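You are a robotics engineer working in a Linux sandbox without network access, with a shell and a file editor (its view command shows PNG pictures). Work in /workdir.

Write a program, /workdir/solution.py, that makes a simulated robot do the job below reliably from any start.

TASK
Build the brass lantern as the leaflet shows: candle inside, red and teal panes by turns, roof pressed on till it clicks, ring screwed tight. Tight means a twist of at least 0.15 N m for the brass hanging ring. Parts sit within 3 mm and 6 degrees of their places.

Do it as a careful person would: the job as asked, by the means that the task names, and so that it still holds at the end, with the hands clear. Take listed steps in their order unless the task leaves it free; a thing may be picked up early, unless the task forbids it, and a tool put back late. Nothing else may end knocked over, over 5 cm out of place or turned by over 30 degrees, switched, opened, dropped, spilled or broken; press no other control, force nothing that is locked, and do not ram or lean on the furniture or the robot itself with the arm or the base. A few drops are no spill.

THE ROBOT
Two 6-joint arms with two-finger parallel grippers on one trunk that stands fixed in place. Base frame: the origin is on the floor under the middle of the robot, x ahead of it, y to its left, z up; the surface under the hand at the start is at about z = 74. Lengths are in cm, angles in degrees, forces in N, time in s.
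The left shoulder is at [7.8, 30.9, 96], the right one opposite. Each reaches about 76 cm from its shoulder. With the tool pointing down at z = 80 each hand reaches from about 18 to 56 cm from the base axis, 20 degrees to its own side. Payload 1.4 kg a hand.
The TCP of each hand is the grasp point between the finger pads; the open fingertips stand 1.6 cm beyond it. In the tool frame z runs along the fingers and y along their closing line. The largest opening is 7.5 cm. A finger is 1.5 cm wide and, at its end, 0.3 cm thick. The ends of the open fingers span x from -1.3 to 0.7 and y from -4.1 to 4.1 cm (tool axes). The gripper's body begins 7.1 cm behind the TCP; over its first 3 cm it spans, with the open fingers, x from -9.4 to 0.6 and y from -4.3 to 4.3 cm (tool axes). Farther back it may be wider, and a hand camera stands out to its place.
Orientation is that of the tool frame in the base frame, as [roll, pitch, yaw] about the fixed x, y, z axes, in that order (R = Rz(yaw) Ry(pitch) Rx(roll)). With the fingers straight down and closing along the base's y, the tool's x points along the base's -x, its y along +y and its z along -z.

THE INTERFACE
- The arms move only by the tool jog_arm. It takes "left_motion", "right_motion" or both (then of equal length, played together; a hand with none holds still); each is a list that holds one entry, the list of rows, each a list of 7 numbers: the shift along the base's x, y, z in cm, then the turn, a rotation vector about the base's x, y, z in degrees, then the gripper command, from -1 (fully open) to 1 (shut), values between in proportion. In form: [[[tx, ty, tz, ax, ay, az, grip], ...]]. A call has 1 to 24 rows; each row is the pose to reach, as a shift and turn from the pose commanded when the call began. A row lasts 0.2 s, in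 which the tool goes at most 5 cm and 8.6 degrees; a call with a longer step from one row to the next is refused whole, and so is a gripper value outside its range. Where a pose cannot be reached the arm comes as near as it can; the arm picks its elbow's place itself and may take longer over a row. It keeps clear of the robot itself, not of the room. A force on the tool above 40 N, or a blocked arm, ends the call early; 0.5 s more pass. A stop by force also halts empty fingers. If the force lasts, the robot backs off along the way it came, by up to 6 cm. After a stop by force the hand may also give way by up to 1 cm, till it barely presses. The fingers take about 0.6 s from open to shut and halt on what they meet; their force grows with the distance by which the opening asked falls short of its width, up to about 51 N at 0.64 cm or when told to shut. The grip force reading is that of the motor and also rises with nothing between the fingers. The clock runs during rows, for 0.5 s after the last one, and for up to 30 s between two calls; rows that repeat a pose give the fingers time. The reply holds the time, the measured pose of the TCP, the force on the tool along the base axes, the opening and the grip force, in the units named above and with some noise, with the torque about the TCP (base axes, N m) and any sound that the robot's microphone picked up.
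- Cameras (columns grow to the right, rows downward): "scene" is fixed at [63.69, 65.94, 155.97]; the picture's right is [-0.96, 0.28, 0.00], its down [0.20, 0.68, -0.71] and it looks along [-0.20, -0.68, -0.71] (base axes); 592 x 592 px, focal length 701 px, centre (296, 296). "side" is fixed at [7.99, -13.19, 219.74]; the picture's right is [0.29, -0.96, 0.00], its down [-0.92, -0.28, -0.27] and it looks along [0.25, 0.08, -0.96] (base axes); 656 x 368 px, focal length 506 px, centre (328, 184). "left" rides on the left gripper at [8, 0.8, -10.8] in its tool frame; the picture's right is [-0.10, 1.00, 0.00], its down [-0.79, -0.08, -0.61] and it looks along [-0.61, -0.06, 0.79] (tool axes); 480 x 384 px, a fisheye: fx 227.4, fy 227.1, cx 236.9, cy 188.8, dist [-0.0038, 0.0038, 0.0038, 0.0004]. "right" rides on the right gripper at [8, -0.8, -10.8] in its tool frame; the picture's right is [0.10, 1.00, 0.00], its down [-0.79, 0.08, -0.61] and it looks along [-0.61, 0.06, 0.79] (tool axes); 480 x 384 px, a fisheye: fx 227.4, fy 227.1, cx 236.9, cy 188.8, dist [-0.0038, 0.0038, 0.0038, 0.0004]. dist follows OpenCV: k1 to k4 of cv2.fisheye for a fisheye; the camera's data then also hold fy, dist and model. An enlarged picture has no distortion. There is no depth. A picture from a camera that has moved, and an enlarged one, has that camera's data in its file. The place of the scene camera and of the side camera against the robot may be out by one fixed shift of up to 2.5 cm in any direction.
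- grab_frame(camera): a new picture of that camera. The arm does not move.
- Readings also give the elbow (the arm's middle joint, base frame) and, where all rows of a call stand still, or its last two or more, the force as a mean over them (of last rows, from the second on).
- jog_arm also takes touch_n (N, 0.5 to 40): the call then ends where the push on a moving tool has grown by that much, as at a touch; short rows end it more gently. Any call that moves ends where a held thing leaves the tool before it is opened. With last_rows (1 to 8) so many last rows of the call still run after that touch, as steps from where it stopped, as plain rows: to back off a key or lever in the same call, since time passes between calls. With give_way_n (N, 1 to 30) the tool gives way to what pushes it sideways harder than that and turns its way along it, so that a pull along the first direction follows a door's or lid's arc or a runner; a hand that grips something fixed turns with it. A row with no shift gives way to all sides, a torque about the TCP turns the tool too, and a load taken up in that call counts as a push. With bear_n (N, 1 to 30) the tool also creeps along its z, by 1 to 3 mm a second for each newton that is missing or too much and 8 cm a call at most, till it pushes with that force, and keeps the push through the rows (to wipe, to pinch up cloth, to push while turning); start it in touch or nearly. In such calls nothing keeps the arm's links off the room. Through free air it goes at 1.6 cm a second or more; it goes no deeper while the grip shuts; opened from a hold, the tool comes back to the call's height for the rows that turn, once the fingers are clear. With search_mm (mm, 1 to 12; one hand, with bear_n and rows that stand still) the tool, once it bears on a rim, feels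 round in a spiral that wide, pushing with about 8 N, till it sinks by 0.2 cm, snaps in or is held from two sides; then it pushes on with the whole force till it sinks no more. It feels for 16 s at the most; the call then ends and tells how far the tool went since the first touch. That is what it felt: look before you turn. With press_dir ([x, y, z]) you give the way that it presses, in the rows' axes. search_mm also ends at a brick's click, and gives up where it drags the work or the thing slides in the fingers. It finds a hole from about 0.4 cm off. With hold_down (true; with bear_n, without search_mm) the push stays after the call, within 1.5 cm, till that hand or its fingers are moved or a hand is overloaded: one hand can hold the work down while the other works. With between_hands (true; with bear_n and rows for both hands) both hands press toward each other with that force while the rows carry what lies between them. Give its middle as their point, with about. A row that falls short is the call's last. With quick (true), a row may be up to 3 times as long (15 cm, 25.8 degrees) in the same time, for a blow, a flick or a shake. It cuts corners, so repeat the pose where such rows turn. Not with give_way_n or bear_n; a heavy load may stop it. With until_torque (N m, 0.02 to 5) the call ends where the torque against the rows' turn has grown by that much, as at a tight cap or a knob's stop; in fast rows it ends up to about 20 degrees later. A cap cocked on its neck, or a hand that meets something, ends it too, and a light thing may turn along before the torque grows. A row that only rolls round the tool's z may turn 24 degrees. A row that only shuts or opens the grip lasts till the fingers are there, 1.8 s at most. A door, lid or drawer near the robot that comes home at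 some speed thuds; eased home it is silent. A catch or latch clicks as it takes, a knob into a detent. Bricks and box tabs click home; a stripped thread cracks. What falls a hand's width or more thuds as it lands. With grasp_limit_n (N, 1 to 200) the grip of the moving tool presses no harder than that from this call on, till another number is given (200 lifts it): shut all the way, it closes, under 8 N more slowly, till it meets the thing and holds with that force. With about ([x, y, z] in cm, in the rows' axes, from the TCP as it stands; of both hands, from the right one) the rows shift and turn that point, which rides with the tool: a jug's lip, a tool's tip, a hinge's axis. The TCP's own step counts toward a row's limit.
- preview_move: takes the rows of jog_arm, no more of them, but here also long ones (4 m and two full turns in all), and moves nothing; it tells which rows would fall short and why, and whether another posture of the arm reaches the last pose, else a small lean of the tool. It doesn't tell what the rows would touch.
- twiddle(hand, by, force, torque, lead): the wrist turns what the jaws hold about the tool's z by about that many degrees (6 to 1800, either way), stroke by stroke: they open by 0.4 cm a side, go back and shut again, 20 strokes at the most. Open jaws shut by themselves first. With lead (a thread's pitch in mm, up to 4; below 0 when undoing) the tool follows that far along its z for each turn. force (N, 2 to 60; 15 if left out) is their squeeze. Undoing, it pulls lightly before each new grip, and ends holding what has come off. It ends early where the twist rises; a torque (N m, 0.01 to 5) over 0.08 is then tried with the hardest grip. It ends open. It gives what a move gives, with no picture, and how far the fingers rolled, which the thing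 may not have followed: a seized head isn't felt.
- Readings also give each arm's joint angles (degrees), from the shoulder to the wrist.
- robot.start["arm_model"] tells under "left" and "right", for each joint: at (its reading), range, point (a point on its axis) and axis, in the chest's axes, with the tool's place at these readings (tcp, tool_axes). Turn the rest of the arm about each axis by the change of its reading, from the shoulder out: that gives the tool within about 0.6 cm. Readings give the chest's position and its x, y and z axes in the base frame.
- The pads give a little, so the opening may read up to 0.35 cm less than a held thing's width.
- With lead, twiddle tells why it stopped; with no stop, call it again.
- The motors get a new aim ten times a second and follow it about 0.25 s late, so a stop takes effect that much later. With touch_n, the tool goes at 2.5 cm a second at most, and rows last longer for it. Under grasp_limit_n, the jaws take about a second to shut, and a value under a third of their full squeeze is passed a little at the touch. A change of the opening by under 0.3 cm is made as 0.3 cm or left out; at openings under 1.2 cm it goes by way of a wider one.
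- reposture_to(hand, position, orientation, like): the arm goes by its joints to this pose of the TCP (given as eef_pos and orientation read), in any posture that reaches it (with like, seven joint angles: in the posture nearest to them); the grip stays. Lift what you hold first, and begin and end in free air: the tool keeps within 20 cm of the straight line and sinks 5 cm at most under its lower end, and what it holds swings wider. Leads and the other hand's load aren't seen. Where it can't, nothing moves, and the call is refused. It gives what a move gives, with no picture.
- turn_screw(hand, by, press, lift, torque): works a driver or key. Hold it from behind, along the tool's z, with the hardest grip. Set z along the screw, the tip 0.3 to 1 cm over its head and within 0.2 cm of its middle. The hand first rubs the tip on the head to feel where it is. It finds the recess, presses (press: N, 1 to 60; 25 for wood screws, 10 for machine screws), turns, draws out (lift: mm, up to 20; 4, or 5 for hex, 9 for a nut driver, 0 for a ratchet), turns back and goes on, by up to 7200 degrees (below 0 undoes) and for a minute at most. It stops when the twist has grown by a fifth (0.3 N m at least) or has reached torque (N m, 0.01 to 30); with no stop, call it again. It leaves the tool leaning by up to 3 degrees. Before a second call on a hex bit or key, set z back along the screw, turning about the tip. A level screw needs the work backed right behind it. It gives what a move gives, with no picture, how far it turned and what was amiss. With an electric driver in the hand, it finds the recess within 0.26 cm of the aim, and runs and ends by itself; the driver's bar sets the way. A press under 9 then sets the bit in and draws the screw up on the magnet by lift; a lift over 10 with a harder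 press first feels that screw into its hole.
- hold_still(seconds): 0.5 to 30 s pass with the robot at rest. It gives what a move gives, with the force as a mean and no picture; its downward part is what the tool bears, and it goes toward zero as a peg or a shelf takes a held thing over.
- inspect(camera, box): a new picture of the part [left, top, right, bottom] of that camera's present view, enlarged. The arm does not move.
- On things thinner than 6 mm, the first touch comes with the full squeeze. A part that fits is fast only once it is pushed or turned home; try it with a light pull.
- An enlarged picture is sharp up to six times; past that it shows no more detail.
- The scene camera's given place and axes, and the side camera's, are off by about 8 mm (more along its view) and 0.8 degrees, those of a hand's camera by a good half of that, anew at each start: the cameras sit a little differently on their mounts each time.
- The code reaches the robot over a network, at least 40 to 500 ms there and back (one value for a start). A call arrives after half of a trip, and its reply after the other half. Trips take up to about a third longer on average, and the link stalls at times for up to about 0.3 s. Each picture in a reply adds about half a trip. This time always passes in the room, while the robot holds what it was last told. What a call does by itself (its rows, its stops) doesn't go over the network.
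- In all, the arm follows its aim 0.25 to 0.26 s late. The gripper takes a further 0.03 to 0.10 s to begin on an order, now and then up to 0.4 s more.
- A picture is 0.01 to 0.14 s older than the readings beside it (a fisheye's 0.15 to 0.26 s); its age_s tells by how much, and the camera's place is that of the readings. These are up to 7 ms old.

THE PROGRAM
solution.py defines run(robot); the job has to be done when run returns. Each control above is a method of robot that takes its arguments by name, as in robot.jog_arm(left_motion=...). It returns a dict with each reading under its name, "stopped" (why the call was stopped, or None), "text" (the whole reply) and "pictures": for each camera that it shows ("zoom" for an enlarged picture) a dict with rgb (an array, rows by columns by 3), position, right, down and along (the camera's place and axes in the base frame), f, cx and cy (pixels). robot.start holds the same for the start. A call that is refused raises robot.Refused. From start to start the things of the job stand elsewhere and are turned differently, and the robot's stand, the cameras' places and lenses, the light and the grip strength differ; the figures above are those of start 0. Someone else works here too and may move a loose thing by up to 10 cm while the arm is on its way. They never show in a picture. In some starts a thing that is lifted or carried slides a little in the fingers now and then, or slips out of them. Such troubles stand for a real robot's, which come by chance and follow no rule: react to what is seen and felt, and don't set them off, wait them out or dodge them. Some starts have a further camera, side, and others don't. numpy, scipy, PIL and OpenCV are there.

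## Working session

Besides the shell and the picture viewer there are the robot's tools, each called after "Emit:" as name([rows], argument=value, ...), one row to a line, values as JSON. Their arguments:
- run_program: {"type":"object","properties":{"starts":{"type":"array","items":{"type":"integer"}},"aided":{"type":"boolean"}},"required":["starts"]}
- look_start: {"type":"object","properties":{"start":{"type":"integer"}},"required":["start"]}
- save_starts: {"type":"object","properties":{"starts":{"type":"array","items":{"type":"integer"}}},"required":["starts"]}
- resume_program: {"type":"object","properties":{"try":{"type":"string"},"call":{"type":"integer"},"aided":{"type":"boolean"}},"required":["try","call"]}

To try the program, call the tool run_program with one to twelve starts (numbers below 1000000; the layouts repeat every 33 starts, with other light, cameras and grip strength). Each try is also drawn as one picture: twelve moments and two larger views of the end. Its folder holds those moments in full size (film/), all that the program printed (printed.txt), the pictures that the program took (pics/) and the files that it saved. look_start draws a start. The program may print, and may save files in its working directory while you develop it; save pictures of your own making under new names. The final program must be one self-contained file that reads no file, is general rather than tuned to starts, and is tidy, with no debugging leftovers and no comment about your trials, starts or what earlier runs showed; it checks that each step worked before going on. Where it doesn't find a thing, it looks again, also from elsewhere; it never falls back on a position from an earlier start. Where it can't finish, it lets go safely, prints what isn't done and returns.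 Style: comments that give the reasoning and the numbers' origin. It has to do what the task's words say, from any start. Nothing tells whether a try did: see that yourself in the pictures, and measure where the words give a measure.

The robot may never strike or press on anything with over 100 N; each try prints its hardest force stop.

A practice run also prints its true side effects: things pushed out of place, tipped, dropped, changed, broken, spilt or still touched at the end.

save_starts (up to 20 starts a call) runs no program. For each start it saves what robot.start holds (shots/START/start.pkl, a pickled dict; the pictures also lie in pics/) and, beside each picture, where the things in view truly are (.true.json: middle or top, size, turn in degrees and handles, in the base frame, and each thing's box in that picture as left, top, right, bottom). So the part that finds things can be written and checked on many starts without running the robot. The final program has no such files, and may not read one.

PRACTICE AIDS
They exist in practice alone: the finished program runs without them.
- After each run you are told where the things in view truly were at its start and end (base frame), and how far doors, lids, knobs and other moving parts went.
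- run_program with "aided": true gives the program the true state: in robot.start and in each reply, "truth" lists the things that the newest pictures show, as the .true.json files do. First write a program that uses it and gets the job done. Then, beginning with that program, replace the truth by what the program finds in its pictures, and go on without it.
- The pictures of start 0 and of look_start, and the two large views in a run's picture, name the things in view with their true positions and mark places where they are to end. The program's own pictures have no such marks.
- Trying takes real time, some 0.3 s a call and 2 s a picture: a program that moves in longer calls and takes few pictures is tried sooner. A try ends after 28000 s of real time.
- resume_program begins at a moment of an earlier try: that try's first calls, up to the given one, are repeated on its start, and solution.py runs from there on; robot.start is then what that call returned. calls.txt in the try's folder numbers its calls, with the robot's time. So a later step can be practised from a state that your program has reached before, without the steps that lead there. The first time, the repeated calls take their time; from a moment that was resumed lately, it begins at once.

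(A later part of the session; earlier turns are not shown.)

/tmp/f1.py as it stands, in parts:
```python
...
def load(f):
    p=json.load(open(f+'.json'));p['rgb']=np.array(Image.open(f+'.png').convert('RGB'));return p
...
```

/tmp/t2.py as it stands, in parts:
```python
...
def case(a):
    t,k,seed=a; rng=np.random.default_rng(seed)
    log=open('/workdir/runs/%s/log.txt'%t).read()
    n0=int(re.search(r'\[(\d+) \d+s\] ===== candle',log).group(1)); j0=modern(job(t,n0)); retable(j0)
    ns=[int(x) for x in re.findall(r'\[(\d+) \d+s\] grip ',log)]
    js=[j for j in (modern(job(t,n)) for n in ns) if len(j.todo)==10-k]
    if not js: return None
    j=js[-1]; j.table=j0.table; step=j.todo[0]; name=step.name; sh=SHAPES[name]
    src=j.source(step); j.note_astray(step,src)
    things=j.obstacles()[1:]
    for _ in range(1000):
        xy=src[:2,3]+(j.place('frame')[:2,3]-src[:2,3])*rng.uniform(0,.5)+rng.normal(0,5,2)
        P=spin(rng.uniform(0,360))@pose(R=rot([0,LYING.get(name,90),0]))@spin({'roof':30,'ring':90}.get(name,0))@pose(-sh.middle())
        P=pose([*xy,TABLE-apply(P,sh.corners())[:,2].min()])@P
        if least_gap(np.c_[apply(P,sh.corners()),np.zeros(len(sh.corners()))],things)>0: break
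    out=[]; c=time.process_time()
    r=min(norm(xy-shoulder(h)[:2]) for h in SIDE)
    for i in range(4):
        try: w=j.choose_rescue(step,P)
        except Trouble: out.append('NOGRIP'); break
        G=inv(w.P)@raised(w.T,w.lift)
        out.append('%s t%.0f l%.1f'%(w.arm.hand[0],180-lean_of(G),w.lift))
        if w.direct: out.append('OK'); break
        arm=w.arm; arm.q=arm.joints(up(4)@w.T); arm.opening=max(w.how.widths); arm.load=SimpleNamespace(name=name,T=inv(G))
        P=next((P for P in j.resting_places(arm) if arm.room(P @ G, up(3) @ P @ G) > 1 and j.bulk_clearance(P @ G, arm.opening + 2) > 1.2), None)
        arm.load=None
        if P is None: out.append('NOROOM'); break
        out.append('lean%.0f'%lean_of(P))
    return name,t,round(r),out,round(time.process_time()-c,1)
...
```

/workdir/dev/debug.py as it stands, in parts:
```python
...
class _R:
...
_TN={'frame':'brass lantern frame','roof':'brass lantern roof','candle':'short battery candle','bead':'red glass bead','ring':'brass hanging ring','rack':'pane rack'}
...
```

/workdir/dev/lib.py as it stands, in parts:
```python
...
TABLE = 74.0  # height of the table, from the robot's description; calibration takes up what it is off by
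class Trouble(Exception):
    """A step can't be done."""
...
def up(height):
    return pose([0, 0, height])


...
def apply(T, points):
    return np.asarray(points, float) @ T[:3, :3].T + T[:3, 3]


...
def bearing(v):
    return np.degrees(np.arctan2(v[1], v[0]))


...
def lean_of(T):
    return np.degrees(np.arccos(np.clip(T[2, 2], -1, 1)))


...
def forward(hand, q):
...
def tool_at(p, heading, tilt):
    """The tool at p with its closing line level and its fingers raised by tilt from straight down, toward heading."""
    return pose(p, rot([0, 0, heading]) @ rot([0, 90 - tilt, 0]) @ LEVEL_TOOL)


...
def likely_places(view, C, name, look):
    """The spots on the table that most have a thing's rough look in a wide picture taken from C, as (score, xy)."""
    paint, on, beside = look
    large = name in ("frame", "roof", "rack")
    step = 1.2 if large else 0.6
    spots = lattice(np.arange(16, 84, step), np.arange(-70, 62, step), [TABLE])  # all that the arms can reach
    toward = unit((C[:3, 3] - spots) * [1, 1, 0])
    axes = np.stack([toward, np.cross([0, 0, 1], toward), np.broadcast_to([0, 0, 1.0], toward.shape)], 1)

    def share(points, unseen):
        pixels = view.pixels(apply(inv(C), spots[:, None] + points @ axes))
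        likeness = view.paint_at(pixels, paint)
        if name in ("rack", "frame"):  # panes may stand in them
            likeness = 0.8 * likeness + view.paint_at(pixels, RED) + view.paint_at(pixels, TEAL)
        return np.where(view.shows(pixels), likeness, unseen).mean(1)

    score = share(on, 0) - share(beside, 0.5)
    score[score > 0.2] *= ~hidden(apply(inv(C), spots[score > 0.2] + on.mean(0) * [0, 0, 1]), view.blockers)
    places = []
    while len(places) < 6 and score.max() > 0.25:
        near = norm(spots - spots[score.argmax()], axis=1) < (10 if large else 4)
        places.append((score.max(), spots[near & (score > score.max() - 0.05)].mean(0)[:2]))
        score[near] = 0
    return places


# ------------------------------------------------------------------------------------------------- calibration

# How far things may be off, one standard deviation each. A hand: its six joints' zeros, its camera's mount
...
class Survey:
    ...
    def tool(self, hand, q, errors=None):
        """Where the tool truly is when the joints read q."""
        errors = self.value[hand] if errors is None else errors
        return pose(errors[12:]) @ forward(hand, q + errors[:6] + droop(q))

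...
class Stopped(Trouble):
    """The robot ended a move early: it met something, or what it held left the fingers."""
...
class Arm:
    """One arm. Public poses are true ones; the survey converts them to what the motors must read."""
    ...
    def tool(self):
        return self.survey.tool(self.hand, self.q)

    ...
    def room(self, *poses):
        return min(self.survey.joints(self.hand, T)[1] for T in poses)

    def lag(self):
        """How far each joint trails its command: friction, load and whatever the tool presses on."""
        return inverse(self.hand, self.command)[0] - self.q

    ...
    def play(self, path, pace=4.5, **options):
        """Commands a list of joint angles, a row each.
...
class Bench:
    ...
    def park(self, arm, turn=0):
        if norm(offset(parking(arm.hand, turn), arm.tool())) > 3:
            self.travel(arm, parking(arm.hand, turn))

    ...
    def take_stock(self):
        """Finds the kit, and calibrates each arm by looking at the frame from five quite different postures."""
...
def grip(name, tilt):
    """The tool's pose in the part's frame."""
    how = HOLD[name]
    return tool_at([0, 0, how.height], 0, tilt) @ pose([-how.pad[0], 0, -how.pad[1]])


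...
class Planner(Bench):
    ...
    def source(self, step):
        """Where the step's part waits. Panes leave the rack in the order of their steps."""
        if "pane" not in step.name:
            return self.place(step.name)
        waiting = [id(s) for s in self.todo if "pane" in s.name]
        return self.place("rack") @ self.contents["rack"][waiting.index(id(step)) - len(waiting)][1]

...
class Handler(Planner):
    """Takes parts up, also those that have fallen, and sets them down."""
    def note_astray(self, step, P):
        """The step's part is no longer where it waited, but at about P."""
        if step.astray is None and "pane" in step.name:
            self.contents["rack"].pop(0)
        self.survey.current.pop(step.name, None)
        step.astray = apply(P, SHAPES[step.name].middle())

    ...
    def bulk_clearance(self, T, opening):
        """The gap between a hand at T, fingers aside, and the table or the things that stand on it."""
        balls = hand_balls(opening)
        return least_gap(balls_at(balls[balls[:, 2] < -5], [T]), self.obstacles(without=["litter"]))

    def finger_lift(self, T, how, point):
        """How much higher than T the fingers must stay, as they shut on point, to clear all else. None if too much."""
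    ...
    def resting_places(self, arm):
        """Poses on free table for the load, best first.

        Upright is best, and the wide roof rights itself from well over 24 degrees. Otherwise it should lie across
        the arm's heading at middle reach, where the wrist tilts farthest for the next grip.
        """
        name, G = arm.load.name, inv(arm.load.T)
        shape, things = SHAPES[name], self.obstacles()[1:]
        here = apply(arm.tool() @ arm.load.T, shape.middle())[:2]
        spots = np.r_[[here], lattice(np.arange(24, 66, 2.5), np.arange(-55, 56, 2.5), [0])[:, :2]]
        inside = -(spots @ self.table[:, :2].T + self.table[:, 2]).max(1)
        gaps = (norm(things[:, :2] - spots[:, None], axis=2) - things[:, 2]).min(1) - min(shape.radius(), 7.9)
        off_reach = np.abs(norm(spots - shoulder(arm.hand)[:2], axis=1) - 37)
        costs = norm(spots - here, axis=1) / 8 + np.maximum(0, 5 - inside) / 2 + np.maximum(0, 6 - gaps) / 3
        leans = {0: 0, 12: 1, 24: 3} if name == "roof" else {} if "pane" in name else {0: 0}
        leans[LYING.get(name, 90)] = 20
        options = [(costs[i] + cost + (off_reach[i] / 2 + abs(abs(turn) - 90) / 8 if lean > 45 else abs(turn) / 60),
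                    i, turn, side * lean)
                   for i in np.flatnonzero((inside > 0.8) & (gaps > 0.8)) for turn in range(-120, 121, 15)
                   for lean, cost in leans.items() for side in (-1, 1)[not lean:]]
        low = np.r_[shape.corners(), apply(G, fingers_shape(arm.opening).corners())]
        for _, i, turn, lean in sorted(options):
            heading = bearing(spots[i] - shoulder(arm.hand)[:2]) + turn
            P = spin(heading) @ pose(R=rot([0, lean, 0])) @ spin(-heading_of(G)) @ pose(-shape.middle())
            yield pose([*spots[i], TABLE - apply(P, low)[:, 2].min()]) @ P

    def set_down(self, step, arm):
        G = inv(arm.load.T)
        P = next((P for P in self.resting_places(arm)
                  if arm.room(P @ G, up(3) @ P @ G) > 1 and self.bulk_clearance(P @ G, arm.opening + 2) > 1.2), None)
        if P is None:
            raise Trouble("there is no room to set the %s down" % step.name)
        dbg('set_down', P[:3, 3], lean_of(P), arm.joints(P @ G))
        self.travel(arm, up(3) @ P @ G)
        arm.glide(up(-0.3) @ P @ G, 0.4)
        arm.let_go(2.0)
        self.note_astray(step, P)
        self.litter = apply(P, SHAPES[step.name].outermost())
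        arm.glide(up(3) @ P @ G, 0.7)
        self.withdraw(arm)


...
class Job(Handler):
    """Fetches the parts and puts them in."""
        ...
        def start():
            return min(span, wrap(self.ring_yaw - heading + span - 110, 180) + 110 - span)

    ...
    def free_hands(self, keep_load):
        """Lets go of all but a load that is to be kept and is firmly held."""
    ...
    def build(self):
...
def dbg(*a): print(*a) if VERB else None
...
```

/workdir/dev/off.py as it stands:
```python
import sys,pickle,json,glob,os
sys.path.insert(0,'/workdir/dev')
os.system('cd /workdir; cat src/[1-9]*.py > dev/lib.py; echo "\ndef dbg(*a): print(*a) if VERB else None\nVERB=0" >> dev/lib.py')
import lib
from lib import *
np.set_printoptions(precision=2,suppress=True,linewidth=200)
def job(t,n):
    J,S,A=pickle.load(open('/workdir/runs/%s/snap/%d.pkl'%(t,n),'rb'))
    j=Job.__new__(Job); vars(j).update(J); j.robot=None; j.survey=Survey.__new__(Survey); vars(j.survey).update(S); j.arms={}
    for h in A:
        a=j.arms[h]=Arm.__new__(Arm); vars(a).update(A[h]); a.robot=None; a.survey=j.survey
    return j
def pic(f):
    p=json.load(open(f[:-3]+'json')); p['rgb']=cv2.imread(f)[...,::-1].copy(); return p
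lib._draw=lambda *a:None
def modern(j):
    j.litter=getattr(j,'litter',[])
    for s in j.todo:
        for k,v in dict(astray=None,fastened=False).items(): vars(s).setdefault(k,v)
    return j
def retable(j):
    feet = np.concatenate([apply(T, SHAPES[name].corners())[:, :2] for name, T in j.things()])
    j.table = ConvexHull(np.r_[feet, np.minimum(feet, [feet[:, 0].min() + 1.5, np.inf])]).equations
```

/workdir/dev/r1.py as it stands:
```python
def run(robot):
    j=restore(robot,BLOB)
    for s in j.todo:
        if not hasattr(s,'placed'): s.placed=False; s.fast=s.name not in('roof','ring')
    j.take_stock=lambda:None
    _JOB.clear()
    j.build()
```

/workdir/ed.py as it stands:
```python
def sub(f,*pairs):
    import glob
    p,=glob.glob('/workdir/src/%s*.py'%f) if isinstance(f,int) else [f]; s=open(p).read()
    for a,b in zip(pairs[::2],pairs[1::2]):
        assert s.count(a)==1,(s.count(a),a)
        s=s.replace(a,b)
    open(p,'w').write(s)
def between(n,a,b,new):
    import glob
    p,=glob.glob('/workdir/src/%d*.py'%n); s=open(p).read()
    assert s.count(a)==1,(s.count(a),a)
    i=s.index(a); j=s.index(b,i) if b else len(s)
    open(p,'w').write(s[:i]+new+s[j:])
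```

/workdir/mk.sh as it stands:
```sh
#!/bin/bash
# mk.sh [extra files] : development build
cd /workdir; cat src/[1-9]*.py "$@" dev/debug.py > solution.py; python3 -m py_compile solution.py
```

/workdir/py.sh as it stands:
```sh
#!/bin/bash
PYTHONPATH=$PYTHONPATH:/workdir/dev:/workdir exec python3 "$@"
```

```bash
cd /workdir && cat > /tmp/e.py <<'E'
from ed import *
sub(8,'''        Upright is best, and the wide roof rights itself from well over 24 degrees. Otherwise it should lie across
        the arm's heading at middle reach, where the wrist tilts farthest for the next grip.
''','''        Upright is best, and all but a pane right themselves from 30 degrees. Otherwise it should lie across the
        arm's heading at middle reach, where the wrist tilts farthest for the next grip.
''','''        leans = {0: 0, 12: 1, 24: 3} if name == "roof" else {} if "pane" in name else {0: 0}
''','''        leans = {} if "pane" in name else {0: 0, 11: 3, 22: 7}
''','''        G = inv(arm.load.T)
        P = next((P for P in self.resting_places(arm)
                  if arm.room(P @ G, up(3) @ P @ G) > 1 and self.bulk_clearance(P @ G, arm.opening + 2) > 1.2), None)
''','''        def feasible(T):
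            return arm.room(T, up(5) @ T) > 1 and self.bulk_clearance(up(0.8) @ T, 7) > 1.2

        def promising(P):
            """A lying part is next taken with the fingers slanting from its top end, as far as the table allows."""
            point = apply(P, [0, 0, arm.load.how.height]) + [0, 0, 1.3]
            return lean_of(P) < 45 or feasible(tool_at(point, bearing(P[:3, 2]), -35))

        G = inv(arm.load.T)
        P = next((P for P in self.resting_places(arm) if feasible(P @ G) and promising(P)), None)
''')
E
./py.sh /tmp/e.py;  export OMP_NUM_THREADS=1; time ./py.sh /tmp/t2.py
```

```text
('candle', '016_start11', 41, ['l t108 l0.0', 'lean90', 'l t88 l0.0', 'lean90', 'l t56 l0.0', 'lean0', 'l t28 l0.0', 'OK'], 10.1)
('candle', '016_start17', 25, ['r t88 l0.0', 'lean90', 'l t72 l0.0', 'lean11', 'r t28 l0.0', 'OK'], 3.2)
('candle', '016_start6', 44, ['r t104 l0.0', 'lean90', 'r t52 l0.0', 'lean0', 'l t32 l0.0', 'OK'], 4.2)
('candle', '016_start7', 36, ['l t104 l0.0', 'lean90', 'l t72 l0.0', 'lean11', 'r t28 l0.0', 'OK'], 2.9)
('red pane', '016_start10', 45, ['NOGRIP'], 0.2)
('red pane', '016_start11', 42, ['l t92 l0.7', 'lean90', 'l t56 l0.9', 'lean90', 'l t56 l0.9', 'lean90', 'l t56 l0.9', 'lean90'], 1.0)
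('red pane', '016_start11', 56, ['NOGRIP'], 0.1)
('red pane', '016_start14', 52, ['l t68 l0.9', 'lean90', 'l t64 l0.9', 'lean90', 'l t64 l0.9', 'lean90', 'l t64 l0.9', 'lean90'], 0.6)
('red pane', '016_start15', 46, ['NOGRIP'], 0.1)
('red pane', '016_start17', 37, ['NOGRIP'], 0.1)
('red pane', '016_start19', 48, ['l t60 l0.9', 'lean90', 'l t60 l0.9', 'lean90', 'l t60 l0.9', 'lean90', 'l t60 l0.9', 'lean90'], 0.9)
('red pane', '016_start4', 43, ['NOGRIP'], 0.2)
('teal pane', '016_start10', 56, ['NOGRIP'], 0.1)
('teal pane', '016_start11', 68, ['NOGRIP'], 0.1)
('teal pane', '016_start11', 44, ['l t80 l0.8', 'lean90', 'l t56 l0.9', 'lean90', 'l t56 l0.9', 'lean90', 'l t56 l0.9', 'lean90'], 1.1)
('teal pane', '016_start14', 45, ['l t44 l0.9', 'NOROOM'], 0.6)
('teal pane', '016_start14', 52, ['NOGRIP'], 0.1)
('teal pane', '016_start15', 54, ['NOGRIP'], 0.1)
('teal pane', '016_start16', 51, ['NOGRIP'], 0.1)
('teal pane', '016_start16', 70, ['NOGRIP'], 0.1)
('teal pane', '016_start17', 44, ['l t60 l0.9', 'lean90', 'r t80 l0.8', 'lean90', 'l t76 l0.9', 'lean90', 'l t56 l1.0', 'OK'], 0.9)
('teal pane', '016_start19', 56, ['NOGRIP'], 0.1)
('teal pane', '016_start19', 56, ['l t112 l1.0', 'lean90', 'l t60 l0.9', 'lean90', 'l t60 l0.9', 'lean90', 'l t60 l0.9', 'lean90'], 0.9)
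('teal pane', '016_start4', 51, ['NOGRIP'], 0.4)
('teal pane', '016_start5', 54, ['l t60 l0.9', 'lean90', 'l t60 l0.9', 'lean90', 'l t60 l0.9', 'lean90', 'l t60 l0.9', 'lean90'], 0.6)
('teal pane', '016_start7', 51, ['NOGRIP'], 0.1)
('roof', '016_start11', 56, ['r t120 l1.2', 'lean124', 'r t112 l0.0', 'lean124', 'r t112 l0.0', 'lean124', 'r t112 l0.0', 'lean124'], 17.2)
('roof', '016_start15', 48, ['r t120 l1.2', 'lean124', 'r t88 l0.0', 'lean11', 'r t32 l0.0', 'OK'], 3.9)
('roof', '016_start16', 51, ['r t104 l0.0', 'lean124', 'r t80 l0.0', 'lean11', 'r t28 l0.0', 'OK'], 6.5)
('roof', '016_start16', 43, ['r t120 l0.0', 'lean124', 'r t92 l0.0', 'lean11', 'r t32 l0.0', 'OK'], 6.0)
('roof', '016_start19', 47, ['r t120 l1.2', 'lean124', 'r t88 l0.0', 'lean11', 'r t28 l0.0', 'OK'], 3.5)
('roof', '016_start19', 50, ['NOGRIP'], 0.3)
('roof', '016_start3', 57, ['NOGRIP'], 0.3)
('roof', '016_start3', 45, ['NOGRIP'], 0.3)
('roof', '016_start4', 55, ['NOGRIP'], 0.2)
('roof', '016_start5', 38, ['l t84 l0.0', 'lean124', 'r t80 l0.0', 'lean11', 'l t32 l0.0', 'OK'], 3.4)
('roof', '016_start6', 44, ['NOGRIP'], 0.3)
[(('bead', 'OK', 1), 18), (('candle', 'OK', 1), 1), (('candle', 'OK', 2), 19), (('candle', 'OK', 3), 3), (('candle', 'OK', 4), 1), (('red pane', 'NOGRIP', 0), 5), (('red pane', 'OK', 1), 8), (('red pane', 'OK', 2), 8), (('red pane', 'lean90', 4), 3), (('ring', 'OK', 1), 4), (('ring', 'OK', 2), 14), (('roof', 'NOGRIP', 0), 5), (('roof', 'OK', 2), 11), (('roof', 'OK', 3), 5), (('roof', 'lean124', 4), 1), (('teal pane', 'NOGRIP', 0), 9), (('teal pane', 'NOROOM', 1), 1), (('teal pane', 'OK', 1), 1), (('teal pane', 'OK', 2), 9), (('teal pane', 'OK', 4), 1), (('teal pane', 'lean90', 4), 3)] 17.2
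real	2m10.818s
user	3m27.404s
sys	0m0.372s
```

```bash
cd /workdir && sed -e 's/^cases=.*/cases=[(t,k,i*1000+k*10+r) for k in (1,) for i,t in enumerate(ts) for r in range(2) if t.endswith("t14")]/' -e "s/^        out.append('lean.*/        out.append('lean'); print(P[:3,3],P[:3,2],[(round(o.cost,1),round(j.bulk_clearance(o.T,7),2),j.finger_lift(o.T,o.how,apply(o.P,[0,0,o.how.height])),o.arm.joints(o.T)) for o in j.rescue_grips(step,P) if o.direct])/" /tmp/t2.py > /tmp/t3.py; ./py.sh /tmp/t3.py
```

```text
[56.37 10.35 74.15] [0.03 1.   0.  ] [(np.float64(5.7), np.float64(-3.68), None, array([-4.6 , 89.38, 32.78, 65.07, 36.94, 76.78])), (np.float64(4.6), np.float64(-3.63), None, array([-4.05, 85.53, 38.08, 61.83, 40.82, 78.51])), (np.float64(3.5), np.float64(-3.62), None, array([-3.41, 82.43, 41.89, 59.57, 44.72, 80.07])), (np.float64(2.7), np.float64(-2.96), None, array([-2.69, 79.81, 44.79, 57.95, 48.65, 81.51])), (np.float64(2.4), np.float64(-2.17), None, array([-1.88, 77.56, 47.04, 56.8 , 52.59, 82.86])), (np.float64(2.6), np.float64(-1.67), None, array([-1.  , 75.61, 48.77, 56.04, 56.56, 84.15]))]
[56.37 10.35 74.15] [0.03 1.   0.  ] [(np.float64(5.7), np.float64(-3.68), None, array([-4.6 , 89.38, 32.78, 65.07, 36.94, 76.78])), (np.float64(4.6), np.float64(-3.63), None, array([-4.05, 85.53, 38.08, 61.83, 40.82, 78.51])), (np.float64(3.5), np.float64(-3.62), None, array([-3.41, 82.43, 41.89, 59.57, 44.72, 80.07])), (np.float64(2.7), np.float64(-2.96), None, array([-2.69, 79.81, 44.79, 57.95, 48.65, 81.51])), (np.float64(2.4), np.float64(-2.17), None, array([-1.88, 77.56, 47.04, 56.8 , 52.59, 82.86])), (np.float64(2.6), np.float64(-1.67), None, array([-1.  , 75.61, 48.77, 56.04, 56.56, 84.15]))]
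[56.37 10.35 74.15] [0.03 1.   0.  ] [(np.float64(5.7), np.float64(-3.68), None, array([-4.6 , 89.38, 32.78, 65.06, 36.94, 76.78])), (np.float64(4.6), np.float64(-3.63), None, array([-4.05, 85.53, 38.08, 61.83, 40.82, 78.51])), (np.float64(3.5), np.float64(-3.62), None, array([-3.41, 82.43, 41.89, 59.57, 44.72, 80.07])), (np.float64(2.7), np.float64(-2.96), None, array([-2.69, 79.81, 44.79, 57.95, 48.65, 81.51])), (np.float64(2.4), np.float64(-2.17), None, array([-1.88, 77.56, 47.04, 56.8 , 52.59, 82.86])), (np.float64(2.6), np.float64(-1.67), None, array([-1.  , 75.61, 48.77, 56.04, 56.56, 84.15]))]
[56.37 10.35 74.15] [0.03 1.   0.  ] [(np.float64(5.7), np.float64(-3.68), None, array([-4.6 , 89.38, 32.78, 65.06, 36.94, 76.78])), (np.float64(4.6), np.float64(-3.63), None, array([-4.05, 85.52, 38.08, 61.83, 40.82, 78.51])), (np.float64(3.5), np.float64(-3.62), None, array([-3.41, 82.43, 41.89, 59.57, 44.72, 80.07])), (np.float64(2.7), np.float64(-2.96), None, array([-2.69, 79.81, 44.8 , 57.95, 48.65, 81.51])), (np.float64(2.4), np.float64(-2.17), None, array([-1.88, 77.56, 47.05, 56.8 , 52.59, 82.86])), (np.float64(2.6), np.float64(-1.67), None, array([-1.  , 75.61, 48.77, 56.04, 56.56, 84.15]))]
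('red pane', '016_start14', 52, ['l t68 l0.9', 'lean', 'l t64 l0.9', 'lean', 'l t64 l0.9', 'lean', 'l t64 l0.9', 'lean'], 1.1)
[(('red pane', 'OK', 1), 1), (('red pane', 'lean', 4), 1)] 1.1
```

```bash
cd /workdir && cat > /tmp/e.py <<'E'
from ed import *
between(8,'''    def set_down(self, step, arm):''','''        dbg('set_down',''','''    def choose_rest(self, arm):
        def feasible(T):
            return arm.room(T, up(5) @ T) > 0.8 and self.bulk_clearance(up(1) @ T, 7) > 1.1

        def promising(P):
            """A lying part is next taken with the fingers slanting from its top end, as far as the table allows."""
            point = apply(P, [0, 0, arm.load.how.height])
            T = tool_at(np.maximum(point, [-np.inf, -np.inf, TABLE + 1.5]), bearing(P[:3, 2]), -35)
            return lean_of(P) < 45 or feasible(T) and self.finger_lift(T, arm.load.how, point) is not None

        for P in self.resting_places(arm):
            if feasible(P @ inv(arm.load.T)) and promising(P):
                return P
        raise Trouble("there is no room to set the %s down" % arm.load.name)

    def set_down(self, step, arm):
        P, G = self.choose_rest(arm), inv(arm.load.T)
''')
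sub('/tmp/t2.py','''        P=next((P for P in j.resting_places(arm) if arm.room(P @ G, up(3) @ P @ G) > 1 and j.bulk_clearance(P @ G, arm.opening + 2) > 1.2), None)
''','''        try: P=j.choose_rest(arm)
        except Trouble: P=None
''','T=inv(G))','T=inv(G),how=w.how)')
E
./py.sh /tmp/e.py;  export OMP_NUM_THREADS=1; time ./py.sh /tmp/t2.py | grep -v "\['NOGRIP"
```

```text
('candle', '016_start11', 41, ['l t108 l0.0', 'lean90', 'l t56 l0.0', 'lean0', 'l t28 l0.0', 'OK'], 5.7)
('candle', '016_start6', 44, ['r t104 l0.0', 'lean90', 'l t44 l0.0', 'lean0', 'r t32 l0.0', 'OK'], 4.2)
('candle', '016_start7', 36, ['l t104 l0.0', 'lean90', 'r t44 l0.0', 'lean0', 'l t32 l0.0', 'OK'], 2.7)
('teal pane', '016_start17', 44, ['l t60 l0.9', 'NOROOM'], 0.7)
('roof', '016_start11', 56, ['r t120 l1.2', 'lean124', 'r t96 l0.0', 'lean11', 'r t32 l0.0', 'OK'], 5.7)
('roof', '016_start15', 48, ['r t120 l1.2', 'lean124', 'r t88 l0.0', 'lean11', 'r t32 l0.0', 'OK'], 4.0)
('roof', '016_start16', 43, ['r t120 l0.0', 'lean124', 'r t92 l0.0', 'lean11', 'r t32 l0.0', 'OK'], 6.1)
('roof', '016_start19', 47, ['r t120 l1.2', 'lean124', 'r t88 l0.0', 'lean11', 'r t28 l0.0', 'OK'], 3.6)
('roof', '016_start5', 38, ['l t84 l0.0', 'NOROOM'], 2.5)
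[(('bead', 'OK', 1), 18), (('candle', 'OK', 1), 1), (('candle', 'OK', 2), 20), (('candle', 'OK', 3), 3), (('red pane', 'NOGRIP', 0), 5), (('red pane', 'OK', 1), 8), (('red pane', 'OK', 2), 11), (('ring', 'OK', 1), 4), (('ring', 'OK', 2), 14), (('roof', 'NOGRIP', 0), 5), (('roof', 'NOROOM', 1), 1), (('roof', 'OK', 2), 12), (('roof', 'OK', 3), 4), (('teal pane', 'NOGRIP', 0), 9), (('teal pane', 'NOROOM', 1), 1), (('teal pane', 'OK', 1), 1), (('teal pane', 'OK', 2), 13)] 11.4
real	1m39.409s
user	2m48.743s
sys	0m0.300s
```

```bash
cd /workdir && cat > /tmp/e.py <<'E'
from ed import *
sub(8,'''        for P in self.resting_places(arm):
            if feasible(P @ inv(arm.load.T)) and promising(P):
                return P
        raise Trouble("there is no room to set the %s down" % arm.load.name)
''','''        places = []
        for P in self.resting_places(arm):
            if feasible(P @ inv(arm.load.T)):
                if promising(P):
                    return P
                places.append(P)
        if not places:
            raise Trouble("there is no room to set the %s down" % arm.load.name)
        return places[0]
''')
E
./py.sh /tmp/e.py; cat > dev/drop.py <<'E'

# dev only: lets go of each part once on its way, to exercise the rescue
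import traceback as _tbk
DROPS=globals().get('DROPS',range(10))
_play=Arm.play; _st=SimpleNamespace(armed=None,rng=None)
def _dplay(s,path,pace=4.5,**o):
    if _st.armed is not None and s.load and pace==10:
        ps=[forward(s.hand,q)[:3,3] for q in [s.q,*path]]; d=np.cumsum(norm(np.diff(ps,axis=0),axis=1))
        if d[-1]>_st.armed:
            k=int(np.searchsorted(d,_st.armed)); _st.armed=None
            jog=s.robot.jog_arm
            class P:
                Refused=s.robot.Refused
                def jog_arm(_,**kw):
                    rows=kw[s.hand+'_motion'][0]
                    for r in rows[-3:]: r[6]=float(np.clip(1-2*(s.opening+.5)/7.5,-1,1))
                    return jog(**kw)
            r,s.robot=s.robot,P()
            try:
                with suppress(Stopped): _play(s,path[:k+2],pace,**o)
            finally: s.robot=r
            dbg('DROP',s.load.name,s.tool()[:3,3]); s.play([s.q+s.lag()]*3)
            raise Stopped('the held thing left the tool')
    return _play(s,path,pace,**o)
Arm.play=_dplay
_fetch=Job.fetch
def _dfetch(s,step):
    a=_fetch(s,step)
    if 10-len(s.todo) in DROPS: _st.armed=_st.rng.uniform(1,12)
    return a
Job.fetch=_dfetch
def run(robot):
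    j=Job(robot); _st.rng=np.random.default_rng(int(robot.start['pictures']['scene']['rgb'].sum())); j.take_stock(); ts=Job.take_stock; Job.take_stock=lambda s:None
    while j.todo:
        try: j.build()
        except Exception as e:
            s=j.todo[0]; dbg('GAVEUP',s.name,_tbk.format_exc()); print('GAVEUP',s.name,e); _st.armed=None
            if s.name in('roof','bead'): break
            try: j.free_hands(False)
            except Exception: dbg(_tbk.format_exc()); break
            if s.astray is None: j.note_astray(s,j.source(s))
            j.todo.pop(0)
    Job.take_stock=ts
    for a in j.arms.values(): j.park(a)
E
cat > /tmp/e.py <<'E'
from ed import *
sub('/workdir/dev/debug.py','''_JOB=[]
''','''_seek=Handler.seek
def _hseek(s,step):
    dbg('> seek',step.name,step.astray)
    try: P=_seek(s,step)
    finally:
        n=_TN.get(step.name) or step.name.replace(' ',' glass ')
        ts=sorted([t for t in getattr(_R,'last',[]) if t['name']==n] or [t for t in _R.truth.values() if t['name']==n],key=lambda t:norm(t['centre']-step.astray)+100*(t['tilt']<3))
        if ts: dbg(' TRUTH',ts[0]['centre'],ts[0]['tilt'],ts[0]['yaw'])
    dbg(' SOUGHT',step.astray,lean_of(P),P[:3,2],P[:3,1]); return P
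Handler.seek=_hseek
_JOB=[]
''')
sub('/workdir/dev/r1.py','''    for s in j.todo:
        if not hasattr(s,'placed'): s.placed=False; s.fast=s.name not in('roof','ring')
    j.take_stock=lambda:None
    _JOB.clear()
    j.build()''','''    Job.take_stock=lambda s:None
    j.build()
    for a in j.arms.values(): j.park(a)''')
E
./py.sh /tmp/e.py; ./mk.sh dev/drop.py
```

```text
(no output)
```

Emit:
run_program(starts=[0,2,8,13], aided=true)

```text
start 0: the program ran to its end; ended at 1716 s after 1237 calls; force stops 0; side effects: none; picture: runs/017_start0/film.png
truly, at the start (base frame, cm): brass lantern frame middle [63.0, -15.7, 79.6], turned 83.0 degrees; short battery candle middle [36.1, -29.3, 78.3], turned -64.0 degrees; red glass pane middle [50.0, 25.4, 79.4], turned -112.0 degrees; teal glass pane middle [59.3, 21.7, 79.4], turned -112.0 degrees; red glass pane middle [47.1, 18.0, 79.4], turned -112.0 degrees; teal glass pane middle [56.4, 14.3, 79.4], turned -112.0 degrees; red glass pane middle [44.1, 10.5, 79.4], turned -112.0 degrees; teal glass pane middle [53.4, 6.8, 79.4], turned -112.0 degrees; red glass bead middle [33.9, -15.2, 75.2], turned 62.0 degrees; brass lantern roof middle [57.3, -41.8, 79.3], turned -31.0 degrees; brass hanging ring middle [41.8, -42.5, 76.6], turned 103.0 degrees; fox lid middle [38.0, 77.0, 75.8], turned -84.0 degrees; pane rack middle [51.7, 16.1, 75.1], turned -112.0 degrees
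truly, at the end (base frame, cm): brass lantern frame middle [40.4, -8.3, 79.6], turned 158.0 degrees; red glass pane middle [46.2, -7.4, 80.4], turned 98.0 degrees; teal glass pane middle [42.6, -2.9, 80.4], turned 158.0 degrees; red glass pane middle [38.3, -13.7, 80.4], turned 157.0 degrees; red glass pane middle [36.9, -3.8, 80.4], turned -142.0 degrees; teal glass pane middle [34.6, -9.1, 80.4], turned 97.0 degrees; red glass bead middle [40.5, -8.3, 93.3], turned -33.0 degrees; brass lantern roof middle [40.4, -8.3, 89.9], turned 38.0 degrees; brass hanging ring middle [40.4, -8.3, 97.1], turned 101.0 degrees; pane rack middle [49.7, 16.6, 75.1], turned -112.0 degrees
Trying again: the candle isn't where it was
Trying again: the held thing left the tool
Trying again: the held thing left the tool
Trying again: the held thing left the tool
Trying again: the held thing left the tool
Trying again: the held thing left the tool
Trying again: the right arm has no clear way
Trying again: the held thing left the tool
Trying again: the left arm has no clear way
Trying again: the teal pane caught on its way in
Trying again: the teal pane caught on its way in
Trying again: the teal pane caught on its way in
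Trying again: the held thing left the tool
Trying again: the left arm has no clear way
Trying again: the held thing left the tool
Trying again: the held thing left the tool
Trying again: the held thing left the tool

start 2: the program ran to its end; ended at 1637 s after 1005 calls; force stops 0; side effects: none; picture: runs/017_start2/film.png
truly, at the start (base frame, cm): brass lantern frame middle [55.9, -2.7, 79.6], turned 117.0 degrees; short battery candle middle [47.4, -17.2, 78.3], turned 179.0 degrees; red glass pane middle [43.8, 37.2, 79.4], turned -99.0 degrees; teal glass pane middle [53.7, 35.7, 79.4], turned -99.0 degrees; red glass pane middle [42.6, 29.3, 79.4], turned -99.0 degrees; teal glass pane middle [52.5, 27.8, 79.4], turned -99.0 degrees; red glass pane middle [41.4, 21.4, 79.4], turned -99.0 degrees; teal glass pane middle [51.3, 19.9, 79.4], turned -99.0 degrees; red glass bead middle [43.7, -28.2, 75.2], turned 33.0 degrees; brass lantern roof middle [71.3, -33.6, 79.3], turned 105.0 degrees; brass hanging ring middle [51.5, -27.3, 76.6], turned -140.0 degrees; pane rack middle [47.5, 28.5, 75.1], turned -99.0 degrees
truly, at the end (base frame, cm): brass lantern frame middle [47.0, 3.2, 79.6], turned 116.0 degrees; red glass pane middle [46.7, -2.6, 80.4], turned -4.0 degrees; red glass pane middle [42.2, 6.4, 80.4], turned 56.0 degrees; teal glass pane middle [41.8, 0.6, 80.4], turned 116.0 degrees; teal glass pane middle [47.4, 9.0, 80.4], turned -4.0 degrees; red glass bead middle [46.9, 3.2, 93.3], turned 78.0 degrees; brass lantern roof middle [47.0, 3.2, 89.9], turned 176.0 degrees; brass hanging ring middle [47.0, 3.2, 97.1], turned -141.0 degrees; pane rack middle [45.7, 28.3, 75.1], turned -97.0 degrees
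Trying again: the held thing left the tool
Trying again: the held thing left the tool
Trying again: the red pane isn't seen in its seat
Trying again: the held thing left the tool
Trying again: the held thing left the tool
Trying again: the held thing left the tool
Trying again: the held thing left the tool
Trying again: the held thing left the tool
Trying again: the teal pane isn't seen in its seat
Trying again: the held thing left the tool
Trying again: the held thing left the tool
Trying again: the held thing left the tool

start 8: the program ran to its end; ended at 1748 s after 1157 calls; force stops 0; side effects: none; picture: runs/017_start8/film.png
truly, at the start (base frame, cm): brass lantern frame middle [44.2, 5.0, 79.6], turned 110.0 degrees; short battery candle middle [30.9, -11.1, 78.3], turned 29.0 degrees; red glass pane middle [43.8, 44.4, 79.4], turned -115.0 degrees; teal glass pane middle [52.9, 40.2, 79.4], turned -115.0 degrees; red glass pane middle [40.5, 37.1, 79.4], turned -115.0 degrees; teal glass pane middle [49.6, 33.0, 79.4], turned -115.0 degrees; red glass pane middle [37.1, 29.9, 79.4], turned -115.0 degrees; teal glass pane middle [46.2, 25.7, 79.4], turned -115.0 degrees; red glass bead middle [32.9, -20.4, 75.2], turned -17.0 degrees; brass lantern roof middle [49.1, -23.8, 79.3], turned 133.0 degrees; brass hanging ring middle [46.3, -41.5, 76.6], turned 27.0 degrees; pane rack middle [45.0, 35.0, 75.1], turned -115.0 degrees
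truly, at the end (base frame, cm): brass lantern frame middle [44.2, 5.0, 79.6], turned 110.0 degrees; red glass pane middle [43.3, -0.8, 80.4], turned -10.0 degrees; teal glass pane middle [48.6, 1.2, 80.4], turned -130.0 degrees; red glass pane middle [39.9, 8.8, 80.4], turned 49.0 degrees; teal glass pane middle [38.8, 3.0, 80.4], turned 110.0 degrees; red glass pane middle [49.7, 6.9, 80.4], turned 110.0 degrees; teal glass pane middle [45.4, 10.6, 80.4], turned -10.0 degrees; red glass bead middle [44.2, 4.9, 93.3], turned -86.0 degrees; brass lantern roof middle [44.2, 5.0, 89.9], turned 170.0 degrees; brass hanging ring middle [44.2, 5.0, 97.1], turned 31.0 degrees; pane rack middle [42.6, 33.8, 75.1], turned -115.0 degrees
Trying again: the held thing left the tool
Trying again: the held thing left the tool
Trying again: the held thing left the tool
Trying again: the held thing left the tool
Trying again: the left hand met something
Trying again: the left hand met something
Trying again: the left hand met something
Trying again: the left arm has no clear way
Trying again: the held thing left the tool
Trying again: the held thing left the tool
Trying again: the teal pane isn't where it was
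Trying again: the teal pane isn't where it was
Trying again: the teal pane isn't where it was
Trying again: the roof isn't where it was
Trying again: the held thing left the tool
Trying again: the held thing left the tool
Trying again: stopped in row 6 (left hand): the held thing left the tool; the commanded pose is now the measured one
Trying again: the held thing left the tool

start 13: the program ran to its end; ended at 1647 s after 1438 calls; force stops 0; side effects: fanous pane on the floor; fanous pane broken; fanous bead is still touched; picture: runs/017_start13/film.png
truly, at the start (base frame, cm): brass lantern frame middle [49.3, 8.7, 79.6], turned -165.0 degrees; short battery candle middle [37.3, -9.0, 78.3], turned 131.0 degrees; red glass pane middle [30.2, 41.5, 79.4], turned -89.0 degrees; teal glass pane middle [40.2, 41.6, 79.4], turned -89.0 degrees; red glass pane middle [30.3, 33.5, 79.4], turned -89.0 degrees; teal glass pane middle [40.3, 33.6, 79.4], turned -89.0 degrees; red glass pane middle [30.4, 25.5, 79.4], turned -89.0 degrees; teal glass pane middle [40.4, 25.6, 79.4], turned -89.0 degrees; red glass bead middle [31.3, -20.3, 75.2], turned 47.0 degrees; brass lantern roof middle [49.2, -18.7, 79.3], turned 88.0 degrees; brass hanging ring middle [34.6, -27.4, 76.6], turned 34.0 degrees; pane rack middle [35.3, 33.5, 75.1], turned -89.0 degrees
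truly, at the end (base frame, cm): brass lantern frame middle [38.5, 6.4, 79.6], turned 175.0 degrees; short battery candle middle [38.6, 6.4, 80.1], turned 125.0 degrees; red glass pane middle [-869.6, 273.8, -6000.6], turned -79.0 degrees; teal glass pane middle [43.8, 8.8, 80.4], turned 114.0 degrees; red glass pane middle [33.3, 4.0, 80.4], turned -65.0 degrees; teal glass pane middle [37.9, 0.7, 80.4], turned -5.0 degrees; red glass pane middle [10.6, 28.5, 0.1], turned -99.0 degrees; teal glass pane middle [33.7, 9.7, 80.4], turned 54.0 degrees; red glass bead middle [32.8, -29.4, 103.7], turned 76.0 degrees; brass lantern roof middle [38.5, 6.4, 89.9], turned 115.0 degrees; brass hanging ring middle [34.6, -27.4, 76.6], turned 34.0 degrees; pane rack middle [35.1, 33.5, 75.1], turned -88.0 degrees
Trying again: the held thing left the tool
Trying again: the held thing left the tool
Trying again: the red pane has fallen and is nowhere to be seen
Trying again: the red pane has fallen and is nowhere to be seen
Trying again: the red pane has fallen and is nowhere to be seen
Trying again: the red pane has fallen and is nowhere to be seen
Trying again: the red pane has fallen and is nowhere to be seen
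GAVEUP red pane the red pane has fallen and is nowhere to be seen
Trying again: the held thing left the tool
Trying again: the held thing left the tool
Trying again: the red pane has fallen and is nowhere to be seen
Trying again: the red pane has fallen and is nowhere to be seen
Trying again: the red pane has fallen and is nowhere to be seen
Trying again: the red pane has fallen and is nowhere to be seen
Trying again: the red pane has fallen and is nowhere to be seen
GAVEUP red pane the red pane has fallen and is nowhere to be seen
Trying again: the held thing left the tool
Trying again: the held thing left the tool
Trying again: the left hand met something
Trying again: the left arm has no clear way
Trying again: the held thing left the tool
Trying again: the held thing left the tool
Trying again: the held thing left the tool
Trying again: a place is out of the right arm's reach
Trying again: a place is out of the right arm's reach
Trying again: a place is out of the right arm's reach
Trying again: there is no room to set the bead down
Trying again: a place is out of the right arm's reach
GAVEUP bead a place is out of the right arm's reach
```

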